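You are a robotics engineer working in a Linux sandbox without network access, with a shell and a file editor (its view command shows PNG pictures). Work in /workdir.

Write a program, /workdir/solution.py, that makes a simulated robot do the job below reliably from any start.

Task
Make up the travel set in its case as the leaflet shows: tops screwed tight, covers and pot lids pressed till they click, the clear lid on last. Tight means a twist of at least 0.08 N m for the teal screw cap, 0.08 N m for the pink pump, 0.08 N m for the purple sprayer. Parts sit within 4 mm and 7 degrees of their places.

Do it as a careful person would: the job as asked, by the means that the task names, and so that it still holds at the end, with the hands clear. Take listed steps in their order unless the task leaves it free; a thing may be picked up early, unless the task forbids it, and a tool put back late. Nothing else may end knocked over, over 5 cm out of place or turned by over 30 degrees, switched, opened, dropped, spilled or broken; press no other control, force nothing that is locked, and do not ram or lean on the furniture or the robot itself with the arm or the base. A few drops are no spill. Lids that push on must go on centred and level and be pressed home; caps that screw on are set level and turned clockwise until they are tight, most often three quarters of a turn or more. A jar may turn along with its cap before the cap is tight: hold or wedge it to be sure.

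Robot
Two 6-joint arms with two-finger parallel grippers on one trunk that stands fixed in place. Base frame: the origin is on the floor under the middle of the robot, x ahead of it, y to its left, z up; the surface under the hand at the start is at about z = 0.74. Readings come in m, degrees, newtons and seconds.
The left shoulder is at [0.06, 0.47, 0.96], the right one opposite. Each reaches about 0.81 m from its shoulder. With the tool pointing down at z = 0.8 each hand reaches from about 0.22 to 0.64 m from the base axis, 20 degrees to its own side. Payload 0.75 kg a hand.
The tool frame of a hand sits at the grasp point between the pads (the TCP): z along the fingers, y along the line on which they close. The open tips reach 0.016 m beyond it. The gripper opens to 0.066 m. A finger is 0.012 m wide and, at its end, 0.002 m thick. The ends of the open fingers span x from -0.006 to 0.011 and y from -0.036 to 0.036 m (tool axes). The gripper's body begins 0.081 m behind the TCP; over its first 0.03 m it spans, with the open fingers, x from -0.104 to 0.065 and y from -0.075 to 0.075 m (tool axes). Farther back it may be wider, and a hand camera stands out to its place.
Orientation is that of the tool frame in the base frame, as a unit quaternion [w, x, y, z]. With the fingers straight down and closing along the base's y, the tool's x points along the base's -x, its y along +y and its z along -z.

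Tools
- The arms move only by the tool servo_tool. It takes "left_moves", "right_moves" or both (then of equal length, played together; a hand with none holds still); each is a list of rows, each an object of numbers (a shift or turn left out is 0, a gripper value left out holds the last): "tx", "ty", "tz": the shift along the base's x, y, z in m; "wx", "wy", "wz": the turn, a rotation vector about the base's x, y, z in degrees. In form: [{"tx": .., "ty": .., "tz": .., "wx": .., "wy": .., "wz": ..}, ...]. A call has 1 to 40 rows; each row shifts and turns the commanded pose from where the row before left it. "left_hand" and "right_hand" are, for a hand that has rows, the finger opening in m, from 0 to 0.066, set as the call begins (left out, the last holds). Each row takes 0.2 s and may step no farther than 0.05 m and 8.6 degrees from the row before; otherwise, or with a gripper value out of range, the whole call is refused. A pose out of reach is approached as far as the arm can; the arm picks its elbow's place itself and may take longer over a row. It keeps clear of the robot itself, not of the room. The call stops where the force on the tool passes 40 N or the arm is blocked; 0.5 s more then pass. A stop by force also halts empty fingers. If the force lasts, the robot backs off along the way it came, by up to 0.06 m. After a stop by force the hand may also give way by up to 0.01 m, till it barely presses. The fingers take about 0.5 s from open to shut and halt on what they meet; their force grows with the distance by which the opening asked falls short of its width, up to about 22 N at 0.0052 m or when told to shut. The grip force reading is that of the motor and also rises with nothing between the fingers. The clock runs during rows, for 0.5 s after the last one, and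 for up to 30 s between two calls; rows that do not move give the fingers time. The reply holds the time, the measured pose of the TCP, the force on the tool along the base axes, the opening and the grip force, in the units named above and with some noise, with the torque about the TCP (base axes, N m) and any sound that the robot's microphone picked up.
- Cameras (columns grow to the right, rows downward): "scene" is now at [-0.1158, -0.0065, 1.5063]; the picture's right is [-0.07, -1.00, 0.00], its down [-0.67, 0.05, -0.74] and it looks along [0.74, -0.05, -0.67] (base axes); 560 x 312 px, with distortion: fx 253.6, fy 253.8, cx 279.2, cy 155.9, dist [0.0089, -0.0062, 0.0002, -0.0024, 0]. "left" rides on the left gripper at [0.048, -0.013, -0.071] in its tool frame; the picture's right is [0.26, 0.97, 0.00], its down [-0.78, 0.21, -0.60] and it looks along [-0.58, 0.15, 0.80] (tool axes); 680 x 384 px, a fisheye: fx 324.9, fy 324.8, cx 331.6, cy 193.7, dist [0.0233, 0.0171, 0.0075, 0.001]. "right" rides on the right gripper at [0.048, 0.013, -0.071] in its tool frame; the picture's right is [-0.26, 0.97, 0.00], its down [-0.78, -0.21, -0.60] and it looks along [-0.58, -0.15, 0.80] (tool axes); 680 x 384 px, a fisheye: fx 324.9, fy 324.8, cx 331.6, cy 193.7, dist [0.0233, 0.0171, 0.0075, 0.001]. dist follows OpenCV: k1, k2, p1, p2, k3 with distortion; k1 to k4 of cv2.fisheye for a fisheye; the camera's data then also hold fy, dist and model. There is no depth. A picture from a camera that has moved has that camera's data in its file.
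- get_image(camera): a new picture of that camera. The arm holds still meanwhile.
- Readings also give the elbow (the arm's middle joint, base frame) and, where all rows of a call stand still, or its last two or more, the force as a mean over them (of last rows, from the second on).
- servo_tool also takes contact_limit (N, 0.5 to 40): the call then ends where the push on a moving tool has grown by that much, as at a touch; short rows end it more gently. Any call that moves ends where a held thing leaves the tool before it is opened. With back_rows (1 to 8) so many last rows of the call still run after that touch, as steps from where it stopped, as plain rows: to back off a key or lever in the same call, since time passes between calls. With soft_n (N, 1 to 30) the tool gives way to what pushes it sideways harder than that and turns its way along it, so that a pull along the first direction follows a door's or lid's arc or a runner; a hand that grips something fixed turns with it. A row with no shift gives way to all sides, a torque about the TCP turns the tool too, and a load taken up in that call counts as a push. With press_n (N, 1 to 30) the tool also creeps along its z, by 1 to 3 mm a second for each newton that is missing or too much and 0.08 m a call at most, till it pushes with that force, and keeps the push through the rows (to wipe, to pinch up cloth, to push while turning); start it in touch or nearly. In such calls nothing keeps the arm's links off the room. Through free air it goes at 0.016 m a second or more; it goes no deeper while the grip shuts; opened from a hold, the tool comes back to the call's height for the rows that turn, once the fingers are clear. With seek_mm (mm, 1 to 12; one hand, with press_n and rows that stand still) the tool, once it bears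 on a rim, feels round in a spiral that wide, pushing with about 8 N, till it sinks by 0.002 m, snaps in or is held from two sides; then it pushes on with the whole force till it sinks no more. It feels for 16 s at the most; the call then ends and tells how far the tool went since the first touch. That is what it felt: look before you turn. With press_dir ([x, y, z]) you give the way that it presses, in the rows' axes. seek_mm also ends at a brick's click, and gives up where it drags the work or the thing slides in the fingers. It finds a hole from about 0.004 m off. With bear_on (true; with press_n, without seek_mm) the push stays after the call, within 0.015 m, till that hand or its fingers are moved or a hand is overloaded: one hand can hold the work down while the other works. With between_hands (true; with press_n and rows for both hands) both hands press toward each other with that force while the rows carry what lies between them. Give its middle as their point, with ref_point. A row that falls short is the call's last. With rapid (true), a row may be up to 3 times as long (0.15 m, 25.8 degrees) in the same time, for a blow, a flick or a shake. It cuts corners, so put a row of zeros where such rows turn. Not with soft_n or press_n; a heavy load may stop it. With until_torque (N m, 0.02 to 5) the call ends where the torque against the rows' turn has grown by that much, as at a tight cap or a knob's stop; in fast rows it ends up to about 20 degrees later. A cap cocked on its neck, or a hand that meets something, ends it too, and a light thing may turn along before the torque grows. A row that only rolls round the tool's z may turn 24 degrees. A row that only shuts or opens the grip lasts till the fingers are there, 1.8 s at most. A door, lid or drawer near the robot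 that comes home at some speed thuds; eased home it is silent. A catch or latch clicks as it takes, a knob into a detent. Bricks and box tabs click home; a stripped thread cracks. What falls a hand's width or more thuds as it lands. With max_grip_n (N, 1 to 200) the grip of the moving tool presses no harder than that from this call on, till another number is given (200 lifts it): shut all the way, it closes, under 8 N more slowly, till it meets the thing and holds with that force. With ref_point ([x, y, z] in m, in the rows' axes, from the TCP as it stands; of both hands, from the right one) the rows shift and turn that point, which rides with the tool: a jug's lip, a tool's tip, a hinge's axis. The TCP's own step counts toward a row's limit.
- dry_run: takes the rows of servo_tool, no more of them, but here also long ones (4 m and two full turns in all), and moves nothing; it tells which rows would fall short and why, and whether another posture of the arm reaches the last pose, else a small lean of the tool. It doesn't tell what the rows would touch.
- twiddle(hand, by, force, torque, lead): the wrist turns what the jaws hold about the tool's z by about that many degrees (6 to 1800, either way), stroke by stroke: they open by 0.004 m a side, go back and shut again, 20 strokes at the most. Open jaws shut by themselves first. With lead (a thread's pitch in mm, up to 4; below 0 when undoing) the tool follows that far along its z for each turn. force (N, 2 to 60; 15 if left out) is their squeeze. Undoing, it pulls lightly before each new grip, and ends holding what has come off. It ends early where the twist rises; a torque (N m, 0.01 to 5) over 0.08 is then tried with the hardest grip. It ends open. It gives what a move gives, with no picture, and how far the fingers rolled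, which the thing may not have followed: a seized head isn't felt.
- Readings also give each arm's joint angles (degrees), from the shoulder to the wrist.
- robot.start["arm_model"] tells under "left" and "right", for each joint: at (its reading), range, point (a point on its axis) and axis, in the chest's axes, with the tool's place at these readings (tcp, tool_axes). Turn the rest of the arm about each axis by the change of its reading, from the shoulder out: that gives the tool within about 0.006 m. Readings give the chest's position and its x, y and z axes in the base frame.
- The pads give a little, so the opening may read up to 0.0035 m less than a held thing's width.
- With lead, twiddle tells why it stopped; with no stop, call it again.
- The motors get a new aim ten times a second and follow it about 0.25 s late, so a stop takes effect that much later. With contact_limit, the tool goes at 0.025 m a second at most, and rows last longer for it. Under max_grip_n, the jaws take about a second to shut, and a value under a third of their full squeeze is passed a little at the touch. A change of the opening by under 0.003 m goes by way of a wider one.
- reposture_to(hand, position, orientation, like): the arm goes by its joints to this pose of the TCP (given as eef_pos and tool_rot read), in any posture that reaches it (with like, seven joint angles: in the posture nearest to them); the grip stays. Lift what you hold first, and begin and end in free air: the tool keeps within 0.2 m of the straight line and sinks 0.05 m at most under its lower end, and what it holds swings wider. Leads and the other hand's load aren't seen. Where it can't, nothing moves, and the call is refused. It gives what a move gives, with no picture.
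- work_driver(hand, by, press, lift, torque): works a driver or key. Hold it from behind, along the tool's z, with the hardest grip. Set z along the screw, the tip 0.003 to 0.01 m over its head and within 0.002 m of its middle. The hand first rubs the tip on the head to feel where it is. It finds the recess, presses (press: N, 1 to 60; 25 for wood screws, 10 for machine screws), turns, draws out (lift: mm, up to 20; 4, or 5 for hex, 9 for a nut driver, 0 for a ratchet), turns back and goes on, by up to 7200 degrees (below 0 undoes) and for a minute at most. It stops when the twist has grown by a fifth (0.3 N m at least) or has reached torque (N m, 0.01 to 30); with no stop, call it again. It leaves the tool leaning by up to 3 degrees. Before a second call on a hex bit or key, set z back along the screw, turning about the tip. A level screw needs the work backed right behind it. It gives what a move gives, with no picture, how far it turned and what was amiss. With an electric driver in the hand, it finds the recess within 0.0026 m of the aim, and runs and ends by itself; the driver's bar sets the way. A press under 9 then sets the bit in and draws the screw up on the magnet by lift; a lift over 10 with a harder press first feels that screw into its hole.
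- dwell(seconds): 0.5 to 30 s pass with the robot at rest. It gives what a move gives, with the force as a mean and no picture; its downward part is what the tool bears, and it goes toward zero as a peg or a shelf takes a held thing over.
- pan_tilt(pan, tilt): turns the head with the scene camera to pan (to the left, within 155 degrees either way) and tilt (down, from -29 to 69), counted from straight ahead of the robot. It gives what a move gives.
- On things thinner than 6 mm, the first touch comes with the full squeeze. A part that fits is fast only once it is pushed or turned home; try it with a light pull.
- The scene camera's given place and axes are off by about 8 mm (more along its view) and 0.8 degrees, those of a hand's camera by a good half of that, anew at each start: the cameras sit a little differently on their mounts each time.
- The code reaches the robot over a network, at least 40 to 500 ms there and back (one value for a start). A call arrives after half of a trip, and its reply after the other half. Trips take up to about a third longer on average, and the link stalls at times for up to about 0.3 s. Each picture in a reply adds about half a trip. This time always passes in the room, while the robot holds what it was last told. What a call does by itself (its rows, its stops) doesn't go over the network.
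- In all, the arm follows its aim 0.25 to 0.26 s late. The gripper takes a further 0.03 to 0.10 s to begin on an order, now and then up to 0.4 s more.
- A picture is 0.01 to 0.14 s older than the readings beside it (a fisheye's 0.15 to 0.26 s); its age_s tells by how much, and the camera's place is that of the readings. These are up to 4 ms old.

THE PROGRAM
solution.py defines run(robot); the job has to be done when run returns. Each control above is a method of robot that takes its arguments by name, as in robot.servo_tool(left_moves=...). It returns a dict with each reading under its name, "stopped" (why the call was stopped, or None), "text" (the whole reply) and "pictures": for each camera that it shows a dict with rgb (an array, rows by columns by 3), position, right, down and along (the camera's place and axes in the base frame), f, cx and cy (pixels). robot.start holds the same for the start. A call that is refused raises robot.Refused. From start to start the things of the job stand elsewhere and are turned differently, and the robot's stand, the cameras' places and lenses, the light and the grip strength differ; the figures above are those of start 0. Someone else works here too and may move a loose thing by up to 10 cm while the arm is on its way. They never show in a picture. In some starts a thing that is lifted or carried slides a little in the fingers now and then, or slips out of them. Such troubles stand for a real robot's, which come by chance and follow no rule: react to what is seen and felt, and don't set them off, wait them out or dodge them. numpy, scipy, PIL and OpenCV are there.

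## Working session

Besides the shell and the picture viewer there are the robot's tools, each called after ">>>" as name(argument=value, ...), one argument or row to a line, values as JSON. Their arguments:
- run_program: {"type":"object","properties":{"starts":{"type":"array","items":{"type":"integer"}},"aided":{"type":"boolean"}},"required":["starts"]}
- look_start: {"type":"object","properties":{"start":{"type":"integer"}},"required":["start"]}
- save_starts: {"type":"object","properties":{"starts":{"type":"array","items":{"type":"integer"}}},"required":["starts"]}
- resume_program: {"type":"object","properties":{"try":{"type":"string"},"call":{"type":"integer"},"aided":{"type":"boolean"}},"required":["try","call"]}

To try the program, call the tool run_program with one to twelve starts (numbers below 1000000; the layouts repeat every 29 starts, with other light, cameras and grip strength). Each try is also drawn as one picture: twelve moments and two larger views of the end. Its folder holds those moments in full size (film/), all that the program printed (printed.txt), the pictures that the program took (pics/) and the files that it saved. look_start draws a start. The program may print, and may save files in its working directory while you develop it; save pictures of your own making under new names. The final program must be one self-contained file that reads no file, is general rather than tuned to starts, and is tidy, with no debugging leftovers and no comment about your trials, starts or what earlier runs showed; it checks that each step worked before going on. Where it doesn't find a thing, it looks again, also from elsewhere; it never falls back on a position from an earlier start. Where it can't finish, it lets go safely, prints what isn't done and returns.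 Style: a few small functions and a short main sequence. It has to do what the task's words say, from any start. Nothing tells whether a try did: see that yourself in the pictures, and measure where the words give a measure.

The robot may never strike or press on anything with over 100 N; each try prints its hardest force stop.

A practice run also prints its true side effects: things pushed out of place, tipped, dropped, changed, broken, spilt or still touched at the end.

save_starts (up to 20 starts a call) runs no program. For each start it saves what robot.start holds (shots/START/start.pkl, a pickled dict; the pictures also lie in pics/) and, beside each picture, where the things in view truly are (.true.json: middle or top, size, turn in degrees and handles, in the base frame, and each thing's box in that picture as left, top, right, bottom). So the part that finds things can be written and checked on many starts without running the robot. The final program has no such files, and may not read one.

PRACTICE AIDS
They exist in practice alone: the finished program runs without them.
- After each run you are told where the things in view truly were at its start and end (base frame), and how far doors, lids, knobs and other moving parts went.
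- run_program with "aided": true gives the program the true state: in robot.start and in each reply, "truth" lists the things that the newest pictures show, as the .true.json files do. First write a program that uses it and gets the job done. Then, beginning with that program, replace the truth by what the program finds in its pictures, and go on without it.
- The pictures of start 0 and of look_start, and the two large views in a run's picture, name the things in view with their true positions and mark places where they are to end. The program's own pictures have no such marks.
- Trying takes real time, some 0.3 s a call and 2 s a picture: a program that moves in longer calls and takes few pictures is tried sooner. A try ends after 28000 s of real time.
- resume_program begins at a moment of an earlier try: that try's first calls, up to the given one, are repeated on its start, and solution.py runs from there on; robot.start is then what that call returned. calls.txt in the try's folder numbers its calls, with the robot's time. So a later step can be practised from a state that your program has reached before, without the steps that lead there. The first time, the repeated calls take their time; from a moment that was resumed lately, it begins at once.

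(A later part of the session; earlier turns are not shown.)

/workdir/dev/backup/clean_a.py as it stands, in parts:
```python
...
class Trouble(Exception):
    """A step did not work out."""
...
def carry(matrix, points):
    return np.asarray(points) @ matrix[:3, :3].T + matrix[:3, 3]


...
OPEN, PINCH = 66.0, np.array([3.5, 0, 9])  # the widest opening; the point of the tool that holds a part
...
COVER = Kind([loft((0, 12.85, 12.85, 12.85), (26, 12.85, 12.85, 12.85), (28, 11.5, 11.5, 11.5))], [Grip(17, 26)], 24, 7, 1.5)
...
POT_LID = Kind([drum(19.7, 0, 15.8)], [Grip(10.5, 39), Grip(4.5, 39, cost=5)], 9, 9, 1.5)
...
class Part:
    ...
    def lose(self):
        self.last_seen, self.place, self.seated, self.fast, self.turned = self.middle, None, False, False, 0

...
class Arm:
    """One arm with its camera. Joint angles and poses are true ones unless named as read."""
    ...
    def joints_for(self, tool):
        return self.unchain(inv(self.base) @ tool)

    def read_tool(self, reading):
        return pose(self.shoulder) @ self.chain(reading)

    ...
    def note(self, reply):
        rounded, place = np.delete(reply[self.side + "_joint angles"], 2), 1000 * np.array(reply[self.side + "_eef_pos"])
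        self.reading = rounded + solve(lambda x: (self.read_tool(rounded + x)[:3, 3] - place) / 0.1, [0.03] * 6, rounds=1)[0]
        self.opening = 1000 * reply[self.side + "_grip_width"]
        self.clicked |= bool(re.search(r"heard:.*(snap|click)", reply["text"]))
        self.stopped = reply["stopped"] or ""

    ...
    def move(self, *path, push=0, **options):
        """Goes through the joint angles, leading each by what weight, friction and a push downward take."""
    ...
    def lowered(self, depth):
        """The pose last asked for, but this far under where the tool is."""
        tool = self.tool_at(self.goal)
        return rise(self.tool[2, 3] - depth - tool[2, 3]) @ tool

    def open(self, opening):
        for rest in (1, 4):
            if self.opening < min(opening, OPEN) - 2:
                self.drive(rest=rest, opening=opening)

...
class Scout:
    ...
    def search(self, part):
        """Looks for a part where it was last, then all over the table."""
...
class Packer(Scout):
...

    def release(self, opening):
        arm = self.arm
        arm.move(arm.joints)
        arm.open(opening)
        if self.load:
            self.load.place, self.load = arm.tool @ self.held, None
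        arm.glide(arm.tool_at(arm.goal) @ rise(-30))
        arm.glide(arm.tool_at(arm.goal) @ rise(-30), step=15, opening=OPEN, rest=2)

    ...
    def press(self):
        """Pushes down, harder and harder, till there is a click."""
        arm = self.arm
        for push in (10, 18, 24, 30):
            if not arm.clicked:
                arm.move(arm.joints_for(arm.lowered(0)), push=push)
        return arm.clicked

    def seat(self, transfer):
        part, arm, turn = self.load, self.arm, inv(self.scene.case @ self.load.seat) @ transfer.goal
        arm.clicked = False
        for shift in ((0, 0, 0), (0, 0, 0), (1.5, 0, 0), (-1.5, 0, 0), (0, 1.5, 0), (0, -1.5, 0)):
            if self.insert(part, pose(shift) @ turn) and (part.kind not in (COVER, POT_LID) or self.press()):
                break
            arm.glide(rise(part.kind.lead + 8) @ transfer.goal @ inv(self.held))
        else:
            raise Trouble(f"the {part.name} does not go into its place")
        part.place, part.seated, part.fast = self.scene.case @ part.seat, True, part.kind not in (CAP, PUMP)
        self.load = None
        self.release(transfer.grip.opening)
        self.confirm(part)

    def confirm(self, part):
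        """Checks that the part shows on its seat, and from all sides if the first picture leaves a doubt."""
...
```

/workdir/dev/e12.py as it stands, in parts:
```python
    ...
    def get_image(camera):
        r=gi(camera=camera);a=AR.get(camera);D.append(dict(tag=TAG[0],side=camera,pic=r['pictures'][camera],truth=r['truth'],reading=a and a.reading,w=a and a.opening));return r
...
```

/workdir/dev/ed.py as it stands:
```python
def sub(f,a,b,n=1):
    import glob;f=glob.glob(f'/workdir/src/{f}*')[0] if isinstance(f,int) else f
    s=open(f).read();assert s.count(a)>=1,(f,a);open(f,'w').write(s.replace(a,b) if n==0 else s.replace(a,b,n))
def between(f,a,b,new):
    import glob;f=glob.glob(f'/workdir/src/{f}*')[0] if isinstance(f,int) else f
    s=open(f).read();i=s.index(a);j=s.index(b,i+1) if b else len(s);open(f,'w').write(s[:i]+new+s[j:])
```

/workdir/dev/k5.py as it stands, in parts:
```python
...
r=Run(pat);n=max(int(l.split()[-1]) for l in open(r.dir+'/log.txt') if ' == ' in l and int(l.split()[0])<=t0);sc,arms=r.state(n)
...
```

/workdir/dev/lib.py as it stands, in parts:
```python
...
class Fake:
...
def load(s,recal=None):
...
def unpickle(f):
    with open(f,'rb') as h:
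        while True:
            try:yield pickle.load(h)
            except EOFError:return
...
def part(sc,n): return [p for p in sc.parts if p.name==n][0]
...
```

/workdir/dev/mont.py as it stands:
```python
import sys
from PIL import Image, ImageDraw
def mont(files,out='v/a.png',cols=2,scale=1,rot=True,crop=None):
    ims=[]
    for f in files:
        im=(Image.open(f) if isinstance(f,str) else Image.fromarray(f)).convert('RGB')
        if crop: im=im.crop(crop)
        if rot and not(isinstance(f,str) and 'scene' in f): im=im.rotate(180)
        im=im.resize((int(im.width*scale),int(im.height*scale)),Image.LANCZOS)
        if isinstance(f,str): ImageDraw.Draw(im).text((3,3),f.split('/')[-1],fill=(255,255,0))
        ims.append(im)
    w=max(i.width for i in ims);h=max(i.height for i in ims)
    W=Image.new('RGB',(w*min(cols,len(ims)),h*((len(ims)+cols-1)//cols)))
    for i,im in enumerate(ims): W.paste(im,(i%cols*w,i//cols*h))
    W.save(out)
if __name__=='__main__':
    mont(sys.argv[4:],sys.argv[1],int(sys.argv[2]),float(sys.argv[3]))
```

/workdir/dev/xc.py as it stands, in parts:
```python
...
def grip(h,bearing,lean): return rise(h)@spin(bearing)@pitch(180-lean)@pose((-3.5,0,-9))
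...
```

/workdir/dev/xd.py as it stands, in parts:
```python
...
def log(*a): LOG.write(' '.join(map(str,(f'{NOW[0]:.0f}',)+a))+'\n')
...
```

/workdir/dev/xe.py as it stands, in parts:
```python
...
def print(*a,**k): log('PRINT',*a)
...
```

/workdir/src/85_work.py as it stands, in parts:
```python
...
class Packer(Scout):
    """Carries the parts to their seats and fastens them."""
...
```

>>> resume_program(
  try="054_start227",
  call=797,
  aided=true,
)

```text
start 227: the program ran to its end; ended at 1157 s after 10 calls; force stops 0; side effects: tk yellow lid is still touched; picture: runs/057_start227/film.png
truly, at the start (base frame, m): teal travel bottle middle [0.42, 0.364, 0.79], turned 177.0 degrees; pink travel bottle middle [0.345, 0.587, 0.782], turned -3.0 degrees; purple travel bottle middle [0.352, 0.334, 0.79], turned -3.0 degrees; yellow travel pot middle [0.327, 0.246, 0.768], turned -173.0 degrees; green travel pot middle [0.321, -0.127, 0.768], turned 3.0 degrees; clear case lid middle [0.525, 0.423, 0.816], turned -90.0 degrees; teal screw cap middle [0.449, 0.288, 0.757], turned -93.0 degrees; pink pump middle [0.475, -0.076, 0.76], turned -123.0 degrees; purple sprayer middle [0.307, 0.018, 0.76], turned 94.0 degrees; pink pump cover middle [0.438, -0.209, 0.762], turned 0.0 degrees; purple sprayer cover middle [0.47, -0.124, 0.762], turned -161.0 degrees; yellow pot lid middle [0.562, 0.028, 0.756], turned 45.0 degrees; green pot lid middle [0.696, -0.201, 0.748], turned 34.0 degrees; travel case middle [0.495, 0.168, 0.764], turned -90.0 degrees; brown felt board middle [0.455, 0.168, 0.771], turned -90.0 degrees
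truly, at the end (base frame, m): teal travel bottle middle [0.522, 0.223, 0.796], turned -91.0 degrees; pink travel bottle middle [0.521, 0.166, 0.796], turned -93.0 degrees; purple travel bottle middle [0.521, 0.111, 0.796], turned -92.0 degrees; yellow travel pot middle [0.466, 0.199, 0.786], turned -43.0 degrees; green travel pot middle [0.464, 0.135, 0.786], turned 89.0 degrees; clear case lid middle [0.525, 0.423, 0.816], turned -90.0 degrees; teal screw cap middle [0.522, 0.223, 0.832], turned -166.0 degrees; pink pump middle [0.521, 0.166, 0.82], turned 106.0 degrees; purple sprayer middle [0.521, 0.111, 0.82], turned 120.0 degrees; pink pump cover middle [0.521, 0.166, 0.855], turned 115.0 degrees; purple sprayer cover middle [0.521, 0.111, 0.855], turned -154.0 degrees; yellow pot lid middle [0.463, 0.2, 0.819], turned 176.0 degrees; green pot lid middle [0.696, -0.201, 0.748], turned 34.0 degrees; travel case middle [0.494, 0.167, 0.764], turned -91.0 degrees; brown felt board middle [0.455, 0.168, 0.771], turned -90.0 degrees; travel set leaflet middle [0.784, 0.144, 0.873], turned -79.0 degrees
start [0.4732, 0.1984, 0.8154] [0.5, -0.3, -0.9] 0.0515 ['heard: pop'] None [('travel pot', [0.466, 0.199, 0.786], [0.766, 0.806], -43.0, 0), ('pot lid', [0.465, 0.199, 0.806], [0.798, 0.814], 176.0, 0)]
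img None None None [] None [('travel pot', [0.466, 0.199, 0.786], [0.766, 0.806], -43.0, 0), ('pot lid', [0.465, 0.199, 0.806], [0.798, 0.814], 176.0, 0)]
open [0.4734, 0.1984, 0.8156] [0.7, -0.9, -1.1] 0.0515 [] None [('travel pot', [0.466, 0.199, 0.786], [0.766, 0.806], -43.0, 0), ('pot lid', [0.465, 0.199, 0.806], [0.798, 0.814], 176.0, 0)]
img None None None [] None [('travel pot', [0.466, 0.199, 0.786], [0.766, 0.806], -43.0, 0), ('pot lid', [0.465, 0.199, 0.806], [0.798, 0.814], 176.0, 0)]
shut [0.4741, 0.1981, 0.816] [0.3, -0.6, -0.9] 0.0384 [] None [('travel pot', [0.466, 0.199, 0.786], [0.766, 0.806], -43.0, 0), ('pot lid', [0.466, 0.198, 0.807], [0.799, 0.815], 176.0, 0)]
up [0.4743, 0.1979, 0.8196] [2.5, -1.9, -1.6] 0.0384 [] None [('travel pot', [0.466, 0.199, 0.786], [0.766, 0.806], -43.0, 0), ('pot lid', [0.466, 0.198, 0.81], [0.802, 0.818], 176.0, 0)]
img None None None [] None [('travel pot', [0.466, 0.199, 0.786], [0.766, 0.806], -43.0, 0), ('pot lid', [0.466, 0.198, 0.81], [0.802, 0.818], 176.0, 0)]
up [0.4728, 0.1987, 0.8236] [1.5, -0.9, -1.4] 0.0384 [] None [('travel pot', [0.466, 0.199, 0.786], [0.766, 0.806], -43.0, 0), ('pot lid', [0.465, 0.199, 0.814], [0.806, 0.823], 176.0, 0)]
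img None None None [] None [('travel pot', [0.466, 0.199, 0.786], [0.766, 0.806], -43.0, 0), ('pot lid', [0.465, 0.199, 0.814], [0.806, 0.823], 176.0, 0)]
up [0.4715, 0.1996, 0.8277] [-0.1, -0.7, -2.0] 0.0384 [] None [('travel pot', [0.466, 0.199, 0.786], [0.766, 0.806], -43.0, 0), ('pot lid', [0.463, 0.2, 0.819], [0.81, 0.827], 176.0, 0)]
img None None None [] None [('travel pot', [0.466, 0.199, 0.786], [0.766, 0.806], -43.0, 0), ('pot lid', [0.463, 0.2, 0.819], [0.81, 0.827], 176.0, 0)]
```

```bash
cd /workdir && grep -l "pop" runs/0[345]*/log.txt 2>/dev/null | head; grep -h -o "heard: [a-z ,]*" runs/04[5-9]*/log.txt runs/05[01]*/log.txt | sort | uniq -c; cat dev/k5.py; cat dev/lib.py | head -40; cat > solution.py <<'E'
import re
def show(tag, r):
    t = [(v["name"][7:], v["centre"], v["tilt"]) for v in r.get("truth") or [] if "yellow" in v["name"]]
    print(tag, r.get("left_eef_pos"), r.get("left_ft_force"), r.get("left_torque"), r.get("left_grip_width"), re.findall("heard.*", r["text"]), t)
def run(robot):
    show("start", robot.start)
    show("img", robot.get_image(camera="left"))
    show("wait", robot.servo_tool(left_moves=[{"tz": 0}] * 6))
    show("img", robot.get_image(camera="left"))
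E
```

```text
    173 heard: snap
      2 heard: thud 
exec(open('dev/lib.py').read())
pat,t0,t1=sys.argv[1],float(sys.argv[2]),float(sys.argv[3])
r=Run(pat);n=max(int(l.split()[-1]) for l in open(r.dir+'/log.txt') if ' == ' in l and int(l.split()[0])<=t0);sc,arms=r.state(n)
for d in unpickle(r.dir+'/drives.pkl'):
    if t0<=d['t']<=t1:
        a=arms[d['side']=='right'];T=a.tool_at(d['reading']+a.offsets);G=a.tool_at(d['goal']+a.offsets);A=a.tool_at(d['aim']+a.offsets);k=d['calls'][-1] if d['calls'] else {}
        by=[b for b in d['by'] if b not in('move','mv','g','glide','mm')][0]
        print(f"{d['t']:.0f}",d['side'][0],by,carry(T,PINCH).round(1),'g',(carry(G,PINCH)-carry(T,PINCH)).round(1),'a',(carry(A,PINCH)-carry(T,PINCH)).round(1),k.get(a.side+'_hand',''),d['reading'].round(),(d['aim']-d['reading']).round(1),d['stopped'][:30])
import glob,pickle,sys,json
sys.path.insert(0,'/workdir/dev')
for f in sorted(glob.glob('/workdir/src/*.py')): exec(compile(open(f).read(),f,'exec'))
from mont import mont
np.set_printoptions(precision=2,suppress=True,linewidth=170)
class Fake:
    def __init__(s,n): s.start=pickle.load(open(f'/workdir/shots/{n}/start.pkl','rb'))
def truth(s):
    T={}
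    for f in sorted(glob.glob(f'/workdir/shots/{s%29}/pics/*.true.json')):
        for t in json.load(open(f))['things']: T[t['name']]=t
    return T
DS=sorted(int(f.split('/')[-1][:-4]) for f in glob.glob('/workdir/data/*.pkl'))
def load(s,recal=None):
    D,case,cal,st=pickle.load(open(f'/workdir/data/{s}.pkl','rb'));R=Fake.__new__(Fake);R.start=st
    A={h:Arm(R,h) for h in('left','right')};V=[];T={}
    for h,a in A.items():
        a.offsets,a.base,a.mount=cal[h]
        def mk(d):
            a.reading,a.opening=d['reading'],d['w'];R.get_image=lambda camera:dict(pictures={h:d['pic']});v=a.look();v.tag=d['tag'];v.side=h;v.reading=d['reading'];return v
        a.balance=1;a.balance=colour_balance([mk(d) for d in D if d['side']==h and d['tag']=='cal'],case)
        V+=[mk(d) for d in D if d['side']==h]
        if recal:
            vs=[v for v in V if v.side==h];recal(a,Arm(R,h).mount,case,vs)
            for v in vs:v.camera=a.tool_at(v.reading+a.offsets)@a.mount;v.eye=v.camera[:3,3]
    for d in D:T.update({t['name']:t for t in d['truth']})
    W=case@inv(pose(np.r_[np.array(T['travel case']['centre'][:2])*1000,780]))
    for t in T.values():t['c']=carry(W,np.array(t['centre'])*1000)
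    p=D[0]['pic'];return V,case,T,View(p,camera_pose(p)),A
def crop(v,P,r=40,size=200,pts=None):
    c=v.project(P);h=r*v.focal[0]/norm(P-v.camera[:3,3]);k=size/(2*h)
    M=np.array([[-k,0,size/2+k*c[0]],[0,-k,size/2+k*c[1]]]);im=cv2.warpAffine(v.rgb.clip(0,255).astype(np.uint8),M,(size,size),flags=cv2.INTER_CUBIC)
    if pts is not None:
        for q in v.project(pts)@M[:,:2].T+M[:,2]:cv2.circle(im,tuple(np.round(q*16).astype(int)),9,(255,255,0),-1,cv2.LINE_AA,4)
    return im
TN={'teal bottle':'teal travel bottle','pink bottle':'pink travel bottle','purple bottle':'purple travel bottle','pink cover':'pink pump cover','purple cover':'purple sprayer cover','yellow pot':'yellow travel pot','green pot':'green travel pot','clear lid':'clear case lid'}
def tn(p): return TN.get(p.name,p.name)
def mid(p,P=None):
    z=p.kind.skin[:,2];return carry(p.place if P is None else P,(0,0,(z.min()+z.max())/2))
def wrap(a): return (a+180)%360-180
```

>>> resume_program(
  try="054_start227",
  call=796,
  aided=true,
)

```text
start 227: the program ran to its end; ended at 1151 s after 3 calls; force stops 0; side effects: tk yellow is still touched; tk yellow lid is still touched; picture: runs/058_start227/film.png
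truly, at the start (base frame, m): teal travel bottle middle [0.42, 0.364, 0.79], turned 177.0 degrees; pink travel bottle middle [0.345, 0.587, 0.782], turned -3.0 degrees; purple travel bottle middle [0.352, 0.334, 0.79], turned -3.0 degrees; yellow travel pot middle [0.327, 0.246, 0.768], turned -173.0 degrees; green travel pot middle [0.321, -0.127, 0.768], turned 3.0 degrees; clear case lid middle [0.525, 0.423, 0.816], turned -90.0 degrees; teal screw cap middle [0.449, 0.288, 0.757], turned -93.0 degrees; pink pump middle [0.475, -0.076, 0.76], turned -123.0 degrees; purple sprayer middle [0.307, 0.018, 0.76], turned 94.0 degrees; pink pump cover middle [0.438, -0.209, 0.762], turned 0.0 degrees; purple sprayer cover middle [0.47, -0.124, 0.762], turned -161.0 degrees; yellow pot lid middle [0.562, 0.028, 0.756], turned 45.0 degrees; green pot lid middle [0.696, -0.201, 0.748], turned 34.0 degrees; travel case middle [0.495, 0.168, 0.764], turned -90.0 degrees; brown felt board middle [0.455, 0.168, 0.771], turned -90.0 degrees
truly, at the end (base frame, m): teal travel bottle middle [0.522, 0.223, 0.796], turned -91.0 degrees; pink travel bottle middle [0.522, 0.167, 0.796], turned -93.0 degrees; purple travel bottle middle [0.521, 0.111, 0.796], turned -92.0 degrees; yellow travel pot middle [0.467, 0.199, 0.788], turned -43.0 degrees; green travel pot middle [0.464, 0.135, 0.786], turned 89.0 degrees; clear case lid middle [0.525, 0.423, 0.816], turned -90.0 degrees; teal screw cap middle [0.522, 0.223, 0.832], turned -166.0 degrees; pink pump middle [0.522, 0.167, 0.82], turned 106.0 degrees; purple sprayer middle [0.521, 0.111, 0.82], turned 119.0 degrees; pink pump cover middle [0.522, 0.167, 0.855], turned 115.0 degrees; purple sprayer cover middle [0.521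, 0.111, 0.855], turned -154.0 degrees; yellow pot lid middle [0.467, 0.199, 0.807], turned 175.0 degrees; green pot lid middle [0.696, -0.201, 0.748], turned 34.0 degrees; travel case middle [0.494, 0.167, 0.764], turned -91.0 degrees; brown felt board middle [0.455, 0.168, 0.771], turned -90.0 degrees; travel set leaflet middle [0.784, 0.144, 0.873], turned -79.0 degrees
start [0.4697, 0.1999, 0.8125] [-3.5, 2.4, -1.7] [0.01, 0.08, -0.04] 0.0384 [] [('travel pot', [0.466, 0.199, 0.787], 0), ('pot lid', [0.466, 0.199, 0.806], 0)]
img None None None None [] [('travel pot', [0.466, 0.199, 0.787], 0), ('pot lid', [0.466, 0.199, 0.806], 0)]
wait [0.4702, 0.1996, 0.8134] [-2.6, 0.9, -2.1] [0.01, 0.06, -0.06] 0.0384 [] [('travel pot', [0.467, 0.199, 0.788], 0), ('pot lid', [0.467, 0.199, 0.807], 0)]
img None None None None [] [('travel pot', [0.467, 0.199, 0.788], 0), ('pot lid', [0.467, 0.199, 0.807], 0)]
```

```bash
cd /workdir && cp dev/backup/clean_a.py solution.py && cat > dev/r1.py <<'E'
exec(open('dev/lib.py').read())
import re,collections
out=collections.defaultdict(list)
for d in sorted(sum([glob.glob(f'runs/{n}_start*') for n in sys.argv[1:]],[])):
    heads=[(int(l.split()[0]),re.search(r'== (.*) call',l)[1]) for l in open(d+'/log.txt') if ' == ' in l]
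    D=list(unpickle(d+'/drives.pkl'));R=Fake(0);A={s:Arm(R,s) for s in('left','right')}
    for i,x in enumerate(D):
        if 'release' in x['by'] and 'release' not in D[i-1]['by'] and 'set_down' not in x['by']:
            name=[n for t,n in heads if t<=x['t']][-1].split(' ',1)[1];a=A[x['side']]
            if 'screw' in x['by']:name='screwed'
            P=[carry(a.read_tool(D[i+k]['reading']),PINCH) for k in(-1,0,1)]
            out[name].append(np.r_[norm((P[1]-P[0])[:2]),(P[1]-P[0])[2],norm((P[2]-P[1])[:2]),(P[2]-P[1])[2]])
for k,v in out.items():
    v=np.array(v);print(k,len(v),'unload xy,z / open xy,z: min',v.min(0).round(1),'med',np.median(v,0).round(1),'max',v.max(0).round(1))
E
python dev/r1.py 049 051; grep -n "def \|^[A-Za-z]" dev/xd.py | head -50
```

```text
bottle 72 unload xy,z / open xy,z: min [ 0.  -1.4  0.1 -3.4] med [ 0.4 -0.   0.8  0.1] max [1.8 2.1 3.3 1.8]
screw cap 24 unload xy,z / open xy,z: min [ 0.1 -2.4  0.  -2.5] med [ 0.5 -0.5  0.9  0.1] max [1.3 1.7 3.3 2.6]
screwed 72 unload xy,z / open xy,z: min [ 0.  -0.1  0.  -3.4] med [0.3 0.9 0.6 0.2] max [1.8 4.9 2.4 3. ]
pump 24 unload xy,z / open xy,z: min [ 0.  -0.7  0.2 -1.8] med [ 0.4 -0.   0.5 -0.1] max [2.4 1.7 2.5 1.4]
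sprayer 24 unload xy,z / open xy,z: min [ 0.1 -0.7  0.1 -1.5] med [ 0.5 -0.   0.5 -0.1] max [2.  1.  1.1 1. ]
cover 48 unload xy,z / open xy,z: min [ 0.2 -0.3  0.1 -0. ] med [0.8 0.8 1.1 1.2] max [2.1 5.7 5.1 6. ]
pot 48 unload xy,z / open xy,z: min [ 0.  -2.   0.1 -1.7] med [ 0.6 -0.2  1.   0.2] max [1.6 2.8 2.5 2.2]
pot lid 47 unload xy,z / open xy,z: min [ 0.1 -0.1  0.2 -1.6] med [0.9 1.1 0.9 0.9] max [3.2 8.5 4.5 3.3]
lid 24 unload xy,z / open xy,z: min [ 0.2 -1.8  0.2 -0.7] med [ 0.6 -0.4  1.   0.7] max [1.8 0.9 3.1 7.8]
3:import pickle,time,os,sys
4:CALLS=[]
5:np.set_printoptions(precision=1,suppress=True,linewidth=200)
6:LOG=open('log.txt','a',buffering=1);NOW=[0];TRUTH={};LAST={}
7:def log(*a): LOG.write(' '.join(map(str,(f'{NOW[0]:.0f}',)+a))+'\n')
8:TN={'teal bottle':'teal travel bottle','pink bottle':'pink travel bottle','purple bottle':'purple travel bottle','pink cover':'pink pump cover','purple cover':'purple sprayer cover','yellow pot':'yellow travel pot','green pot':'green travel pot','clear lid':'clear case lid'}
9:def tn(p): return TN.get(p.name,p.name)
10:def mid(p,P=None):
12:class Spy:
13:    def __init__(s,r): s.r=r;s.start=r.start;s.Refused=r.Refused;s.n=0
14:    def __getattr__(s,name):
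15:        def call(**k):
22:def traced(cls,name,show=lambda *a,**k:''):
24:    def g(self,*a,**k):
27:traced(Scout,'look_round',lambda s,t,*a:t)
28:traced(Scout,'take_stock',lambda s,v:f'cpu {time.process_time():.0f}')
29:def audit(sc):
36:def dump(w,name):
```

```bash
cd /workdir && python - <<'E'
exec(open('dev/ed.py').read())
sub(30,'''        self.clicked |= bool(re.search(r"heard:.*(snap|click)", reply["text"]))
''','''        for sound in re.findall(r"\\b(snap|click|pop)\\b", reply["text"].partition("heard:")[2]):
            self.clicked = sound != "pop"
''')
sub(85,'''    def release(self, opening):
        arm = self.arm
        arm.move(arm.joints)
''','''    def release(self, opening, push=0):
        """Opens the fingers and backs off. A push meanwhile keeps them from prising a lid off."""
        arm = self.arm
        arm.move(arm.joints, push=push)
''')
sub(85,'''            if not arm.clicked:
                arm.move(arm.joints_for(arm.lowered(0)), push=push)
        return arm.clicked
''','''            arm.move(arm.joints_for(arm.lowered(0)), push=push)
            if arm.clicked:
                return True
        return False
''')
sub(85,'''        arm.clicked = False
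        for shift''','''        arm.clicked, clicks = False, part.kind in (COVER, POT_LID)
        for shift''')
sub(85,'''(part.kind not in (COVER, POT_LID) or self.press())''','''(not clicks or self.press())''')
sub(85,'''        self.release(transfer.grip.opening)
        self.confirm(part)
''','''        self.release(transfer.grip.opening, push=6 if clicks else 0)
        if clicks and not arm.clicked:
            part.lose()
            raise Trouble(f"the {part.name} has popped off again")
        self.confirm(part)
''')
E
diff <(cat src/*.py) dev/backup/clean_a.py; grep -n "press\|release" dev/xd.py dev/xe.py; grep -E " == (pink cover|yellow pot lid)" runs/051_start89/log.txt runs/051_start91/log.txt; grep -h "heard: thud" runs/04[5-9]*/log.txt runs/05[01]*/log.txt | cut -c1-200; tail -22 dev/xe.py
```

```text
497,498c497
<         for sound in re.findall(r"\b(snap|click|pop)\b", reply["text"].partition("heard:")[2]):
<             self.clicked = sound != "pop"
---
>         self.clicked |= bool(re.search(r"heard:.*(snap|click)", reply["text"]))
1695,1696c1694
<     def release(self, opening, push=0):
<         """Opens the fingers and backs off. A push meanwhile keeps them from prising a lid off."""
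---
>     def release(self, opening):
1698c1696
<         arm.move(arm.joints, push=push)
---
>         arm.move(arm.joints)
1766,1769c1764,1766
<             arm.move(arm.joints_for(arm.lowered(0)), push=push)
<             if arm.clicked:
<                 return True
<         return False
---
>             if not arm.clicked:
>                 arm.move(arm.joints_for(arm.lowered(0)), push=push)
>         return arm.clicked
1773c1770
<         arm.clicked, clicks = False, part.kind in (COVER, POT_LID)
---
>         arm.clicked = False
1775c1772
<             if self.insert(part, pose(shift) @ turn) and (not clicks or self.press()):
---
>             if self.insert(part, pose(shift) @ turn) and (part.kind not in (COVER, POT_LID) or self.press()):
1782,1785c1779
<         self.release(transfer.grip.opening, push=6 if clicks else 0)
<         if clicks and not arm.clicked:
<             part.lose()
<             raise Trouble(f"the {part.name} has popped off again")
---
>         self.release(transfer.grip.opening)
dev/xd.py:5:np.set_printoptions(precision=1,suppress=True,linewidth=200)
dev/xe.py:26:    after(Packer,'press',lambda s,r,b:f'{r} {difference(s.arm.tool@s.held,s.scene.case@s.load.seat)[:3]}')
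runs/051_start89/log.txt:938 == pink cover call 600
runs/051_start89/log.txt:1153 == yellow pot lid call 771
runs/051_start89/log.txt:1191 == yellow pot lid call 792
runs/051_start91/log.txt:874 == pink cover call 578
runs/051_start91/log.txt:1055 == yellow pot lid call 737
runs/051_start91/log.txt:1082 == yellow pot lid call 756
958    !! heard: thud | stopped in row 9 (right hand): the held thing left the tool; the commanded pose is now the measured one
684    !! heard: thud | stopped in row 10 (right hand): the held thing left the tool; the commanded pose is now the measured one
    if RESUME:spy.start=pickle.load(open(f"/workdir/shots/{int(RESUME[0].split('start')[1])%29}/start.pkl",'rb'))
    try:_run(spy)
    except (SystemExit,Trouble) as e:log('ENDED',e)
    log('end cpu',round(time.process_time()))
_sink=Packer.sink
def sk(w,tool,pt,n,end):
    T=[];m=Arm.move
    def mm(a,*p,**k):m(a,*p,**k);T.append(carry(a.tool,pt)-carry(tool,pt))
    Arm.move=mm
    try:return _sink(w,tool,pt,n,end)
    finally:Arm.move=m;log('    path',' '.join(f'{e[0]:.1f},{e[1]:.1f},{e[2]-n:.1f}' for e in T if -5<e[2]-n<8))
Packer.sink=sk
_adv2=Packer.advance
def adv2(s,p):
    p.tries=getattr(p,'tries',0)+1
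    if p.tries>11:raise Trouble('dev limit')
    return _adv2(s,p)
Packer.advance=adv2

_sos=seen_on_seat
def seen_on_seat(sc,p,vs):
    n=len(FITS);r=_sos(sc,p,vs);f=max(FITS[n:],key=lambda f:f.share);log('   onseat' if r is not None else '   OFFSEAT',p.name,f'#{PICS[0]} {f.share:.2f}/{f.count}',difference(f.place,sc.case@p.seat));return r
```

```bash
cd /workdir && dev/mk 1 "('051_start89',600)" && cat >> solution.py <<'E'

_press=Packer.press
def fake_press(s):
    if not getattr(s.load,'faked',0):
        s.load.faked=1;log('   FAKE press, clicked',s.arm.clicked);return True
    return _press(s)
Packer.press=fake_press
E
python -c "import runpy,os;os.chdir('/tmp');runpy.run_path('/workdir/solution.py')" && echo ok
```

```text
ok
```

>>> resume_program(
  try="051_start89",
  call=600,
  aided=true,
)

```text
start 89: the program ran to its end; ended at 1507 s after 430 calls; force stops 0; side effects: none; picture: runs/059_start89/film.png
truly, at the start (base frame, m): teal travel bottle middle [0.512, 0.153, 0.79], turned 135.0 degrees; pink travel bottle middle [0.304, 0.386, 0.79], turned -89.0 degrees; purple travel bottle middle [0.316, 0.163, 0.79], turned 141.0 degrees; yellow travel pot middle [0.33, -0.02, 0.768], turned 93.0 degrees; green travel pot middle [0.366, -0.077, 0.768], turned -171.0 degrees; clear case lid middle [0.481, 0.287, 0.816], turned 177.0 degrees; teal screw cap middle [0.306, 0.105, 0.757], turned -178.0 degrees; pink pump middle [0.397, -0.003, 0.76], turned -10.0 degrees; purple sprayer middle [0.411, -0.347, 0.76], turned -137.0 degrees; pink pump cover middle [0.576, -0.179, 0.762], turned 35.0 degrees; purple sprayer cover middle [0.379, -0.188, 0.762], turned -110.0 degrees; yellow pot lid middle [0.635, -0.261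, 0.748], turned -56.0 degrees; green pot lid middle [0.331, -0.337, 0.756], turned 97.0 degrees; travel case middle [0.495, 0.018, 0.764], turned -90.0 degrees; brown felt board middle [0.455, 0.018, 0.771], turned -90.0 degrees
truly, at the end (base frame, m): teal travel bottle middle [0.526, 0.073, 0.796], turned -92.0 degrees; pink travel bottle middle [0.525, 0.016, 0.796], turned -93.0 degrees; purple travel bottle middle [0.523, -0.039, 0.796], turned -92.0 degrees; yellow travel pot middle [0.47, 0.049, 0.786], turned 69.0 degrees; green travel pot middle [0.468, -0.015, 0.786], turned 145.0 degrees; clear case lid middle [0.498, 0.016, 0.832], turned 89.0 degrees; teal screw cap middle [0.526, 0.073, 0.832], turned 60.0 degrees; pink pump middle [0.525, 0.016, 0.82], turned 176.0 degrees; purple sprayer middle [0.523, -0.039, 0.82], turned -178.0 degrees; pink pump cover middle [0.525, 0.016, 0.855], turned 132.0 degrees; purple sprayer cover middle [0.523, -0.039, 0.855], turned -178.0 degrees; yellow pot lid middle [0.47, 0.049, 0.805], turned -144.0 degrees; green pot lid middle [0.468, -0.015, 0.805], turned 30.0 degrees
truly, parts that move: pedal bin lid turns from 0 (shut) to 94 (open) degrees: -0 at the start, -0 to -0 on the way, -0 at the end
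```

```bash
cd /workdir && grep -E "FAKE|PRINT|heard|onseat|OFFSEAT|press|approach" runs/059_start89/log.txt | cut -c1-130; python dev/r1.py 059
```

```text
950 approach pink cover R17 a40 l40>40 c13
997    FAKE press, clicked False
998    !! heard: snap
1002    onseat pink cover #6 0.95/72 [ 0.3 -0.1  0.4 -0.4  0.   0. ]
1007 approach purple cover R17 a30 l30>30 c8
1053    FAKE press, clicked False
1054    !! heard: snap
1058    onseat purple cover #12 0.97/76 [-0.4  1.   0.6 -0.5  0.5 -0. ]
1063 approach yellow pot L26 a10 l9>10 c9
1106    onseat yellow pot #18 0.87/59 [-0.2  0.1  0.2 -0.9  0.2 -0. ]
1109 approach green pot R26 a20 l20>20 c10
1118 PRINT A setback with the green pot: the green pot is not where it was.
1133 approach green pot R26 a20 l19>20 c10
1168    onseat green pot #30 0.97/69 [-0.2  0.4 -0.9 -0.2  0.4  0. ]
1172 approach yellow pot lid R10 a10 l6>10 c19 @334,4,t0
1209 approach yellow pot lid L10 a10 l10>10 c9
1245    FAKE press, clicked False
1250 PRINT A setback with the yellow pot lid: the yellow pot lid has popped off again.
1270    onseat yellow pot lid #45 1.00/240 [ 0.2  0.1  0.2 -1.2 -0.5 -0. ]
1270 approach yellow pot lid L10 a-20 l20>20 c12
1304    !! heard: snap
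1304    press True [ 0.7  0.  -1.4]
1309    onseat yellow pot lid #50 1.00/67 [ 1.1 -0.  -0.7  0.1  0.3 -0. ]
1310 approach green pot lid R10 a20 l20>20 c10
1344    FAKE press, clicked False
1350 PRINT A setback with the green pot lid: the green pot lid has popped off again.
1378    onseat green pot lid #60 1.00/246 [-0.3 -0.6  0.3  1.6 -0.8  0. ]
1378 approach green pot lid R10 a20 l22>20 c12
1407    !! heard: snap
1407    press True [ 0.4 -0.3 -1.6]
1412    onseat green pot lid #65 1.00/62 [-0.5 -0.4 -1.3  1.   1.5  0. ]
1416 approach clear lid L128 a-50 l50>50 c13
1503    onseat clear lid #71 0.98/407 [-0.3 -0.7 -1.2 -0.1  0.   0. ]
1503 PRINT The travel set is made up.
cover 2 unload xy,z / open xy,z: min [ 1.1 -1.9  0.6 -6.8] med [ 1.4 -1.6  1.2 -3.6] max [ 1.6 -1.4  1.7 -0.4]
pot 2 unload xy,z / open xy,z: min [ 0.1 -0.4  0.2 -0.1] med [ 0.2 -0.3  0.3  0.1] max [ 0.2 -0.2  0.3  0.3]
pot lid 4 unload xy,z / open xy,z: min [ 0.1 -2.6  0.3 -4.5] med [ 1.2 -0.9  0.9 -0.5] max [1.3 2.2 3.2 0.3]
lid 1 unload xy,z / open xy,z: min [1.6 0.5 1.6 3.9] med [1.6 0.5 1.6 3.9] max [1.6 0.5 1.6 3.9]
```

```bash
cd /workdir && grep -n -i "stroke\|torque" runs/051_start89/log.txt | cut -c1-170 | head -14; python - <<'E'
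exec(open('dev/lib.py').read())
D=list(unpickle('runs/051_start89/drives.pkl'));x=[d for d in D if 'torque' in d['stopped']][0]
print({k:(v if k!='calls' else '') for k,v in x.items()})
E
```

```text
78:455    stroke [  -1.7   -0.1   -0.9   -0.4   -1.8 -137.6] w24.1
80:471    stroke [  -1.9   -0.6   -1.3   -0.2   -0.4 -138.5] w24.0
82:488    stroke [   0.4    0.3   -1.8    0.8   -1.1 -137.8] w24.5
84:504    stroke [  -0.9    2.6   -0.7   -0.1    0.  -138.1] w24.7
86:525    stroke [   0.4    0.3   -1.3   -0.4   -1.1 -138.6] w25.1
88:539    !! stopped in row 8 (left hand): the torque grew by the amount asked; the commanded pose is now the measured one
89:539    stroke [ -1.1   2.1   1.4   0.6   0.1 -44.2] w24.4
91:548    !! stopped in row 3 (left hand): the torque grew by the amount asked; the commanded pose is now the measured one
92:548    stroke [ 0.3  0.6  2.5 -0.2 -0.2 -3.4] w24.7
110:641    stroke [ -1.3   0.1  -2.4  -1.   -1.2 -97.1] w24.1
112:655    stroke [ -0.4   0.4  -0.7  -0.5  -0.3 -96.1] w24.0
114:671    stroke [ -0.6   0.5  -0.6  -1.2  -1.2 -96.2] w24.8
116:685    stroke [  0.3   0.4  -0.9  -0.2   0.  -96.1] w24.2
118:700    stroke [ -0.8   0.7  -2.2   0.3   0.1 -96.8] w24.7
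{'side': 'left', 'aim': array([ 46.72,  39.33,  76.6 , -31.8 ,  36.39,  50.7 ]), 'reading': array([ 46.72,  40.55,  76.97, -31.8 ,  36.39,  50.7 ]), 'trail': array([0., 0., 0., 0., 0., 0.]), 'goal': array([ 46.72,  40.55,  76.97, -31.8 ,  36.39,  50.7 ]), 'calls': '', 'stopped': 'stopped in row 8 (left hand): the torque grew by the amount asked; the commanded pose is now the measured one', 't': 538.9, 'by': ['move', 'mv', 'screw', 'advance', 'adv', 'adv2']}
```

```bash
cd /workdir && cat > dev/r2.py <<'E'
import glob,re,sys,numpy as np
R=[]
for d in sorted(sum([glob.glob(f'runs/{n}_start*') for n in sys.argv[1:]],[])):
    S={};name=None
    for l in open(d+'/log.txt'):
        if ' == ' in l:name=re.search(r'== (.*) call',l)[1]
        if ' stroke [' in l:S.setdefault(name,[]).append(-float(l.split(']')[0].split()[-1]))
    R+=[(sum(v),v[-1],v[-2],d[5:],k) for k,v in S.items()]
a=np.array([r[:3] for r in R]);print(len(R),'total',np.percentile(a[:,0],[0,10,50,90,100]).round(),'last',np.percentile(a[:,1],[0,10,50,90,100]).round(1))
for r in sorted(R)[:4]+sorted(R)[-2:]:print(np.round(r[:3]),r[3:])
E
python dev/r2.py 049 051; sed -n 12,21p dev/xd.py
```

```text
72 total [716. 722. 729. 742. 764.] last [ 2.2  3.   4.6  8.5 13.6]
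[716.   4. 135.] ('049_start105', 'pink pump')
[719.   7.  22.] ('049_start77', 'teal screw cap')
[719.   3.  25.] ('051_start95', 'teal screw cap')
[720.   4.  17.] ('051_start91', 'purple sprayer')
[762.   3.  37.] ('049_start77', 'purple sprayer')
[764.   4.  77.] ('051_start97', 'purple sprayer')
class Spy:
    def __init__(s,r): s.r=r;s.start=r.start;s.Refused=r.Refused;s.n=0
    def __getattr__(s,name):
        def call(**k):
            r=getattr(s.r,name)(**k);s.n+=1;NOW[0]=r.get('time_s',NOW[0]);TRUTH.update({t['name']:dict(t,at=NOW[0]) for t in r.get('truth') or ()} if name=='get_image' else {});LAST[name]=r
            x=' | '.join(l for l in r['text'].split('\n') if l and not l.startswith(('time_s','left_','right_','chest','head','truth')) and 'allow a turn' not in l and not l.startswith('stops so far'))
            if name=='servo_tool':CALLS.append(k)
            if x and name=='servo_tool':log('   !!',x[:200])
            return r
        return call
```

```bash
cd /workdir && sed -i "s/            if x and name=='servo_tool':log('   !!',x\[:200\])/            if x and name=='servo_tool':log('   !!',x[:200],*(['TWIST',r[('left' if 'left_moves' in k else 'right')+'_torque']] if 'torque grew' in x else []))/" dev/xd.py && grep -c TWIST dev/xd.py && dev/mk 1 && echo built
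```

```text
1
built
```

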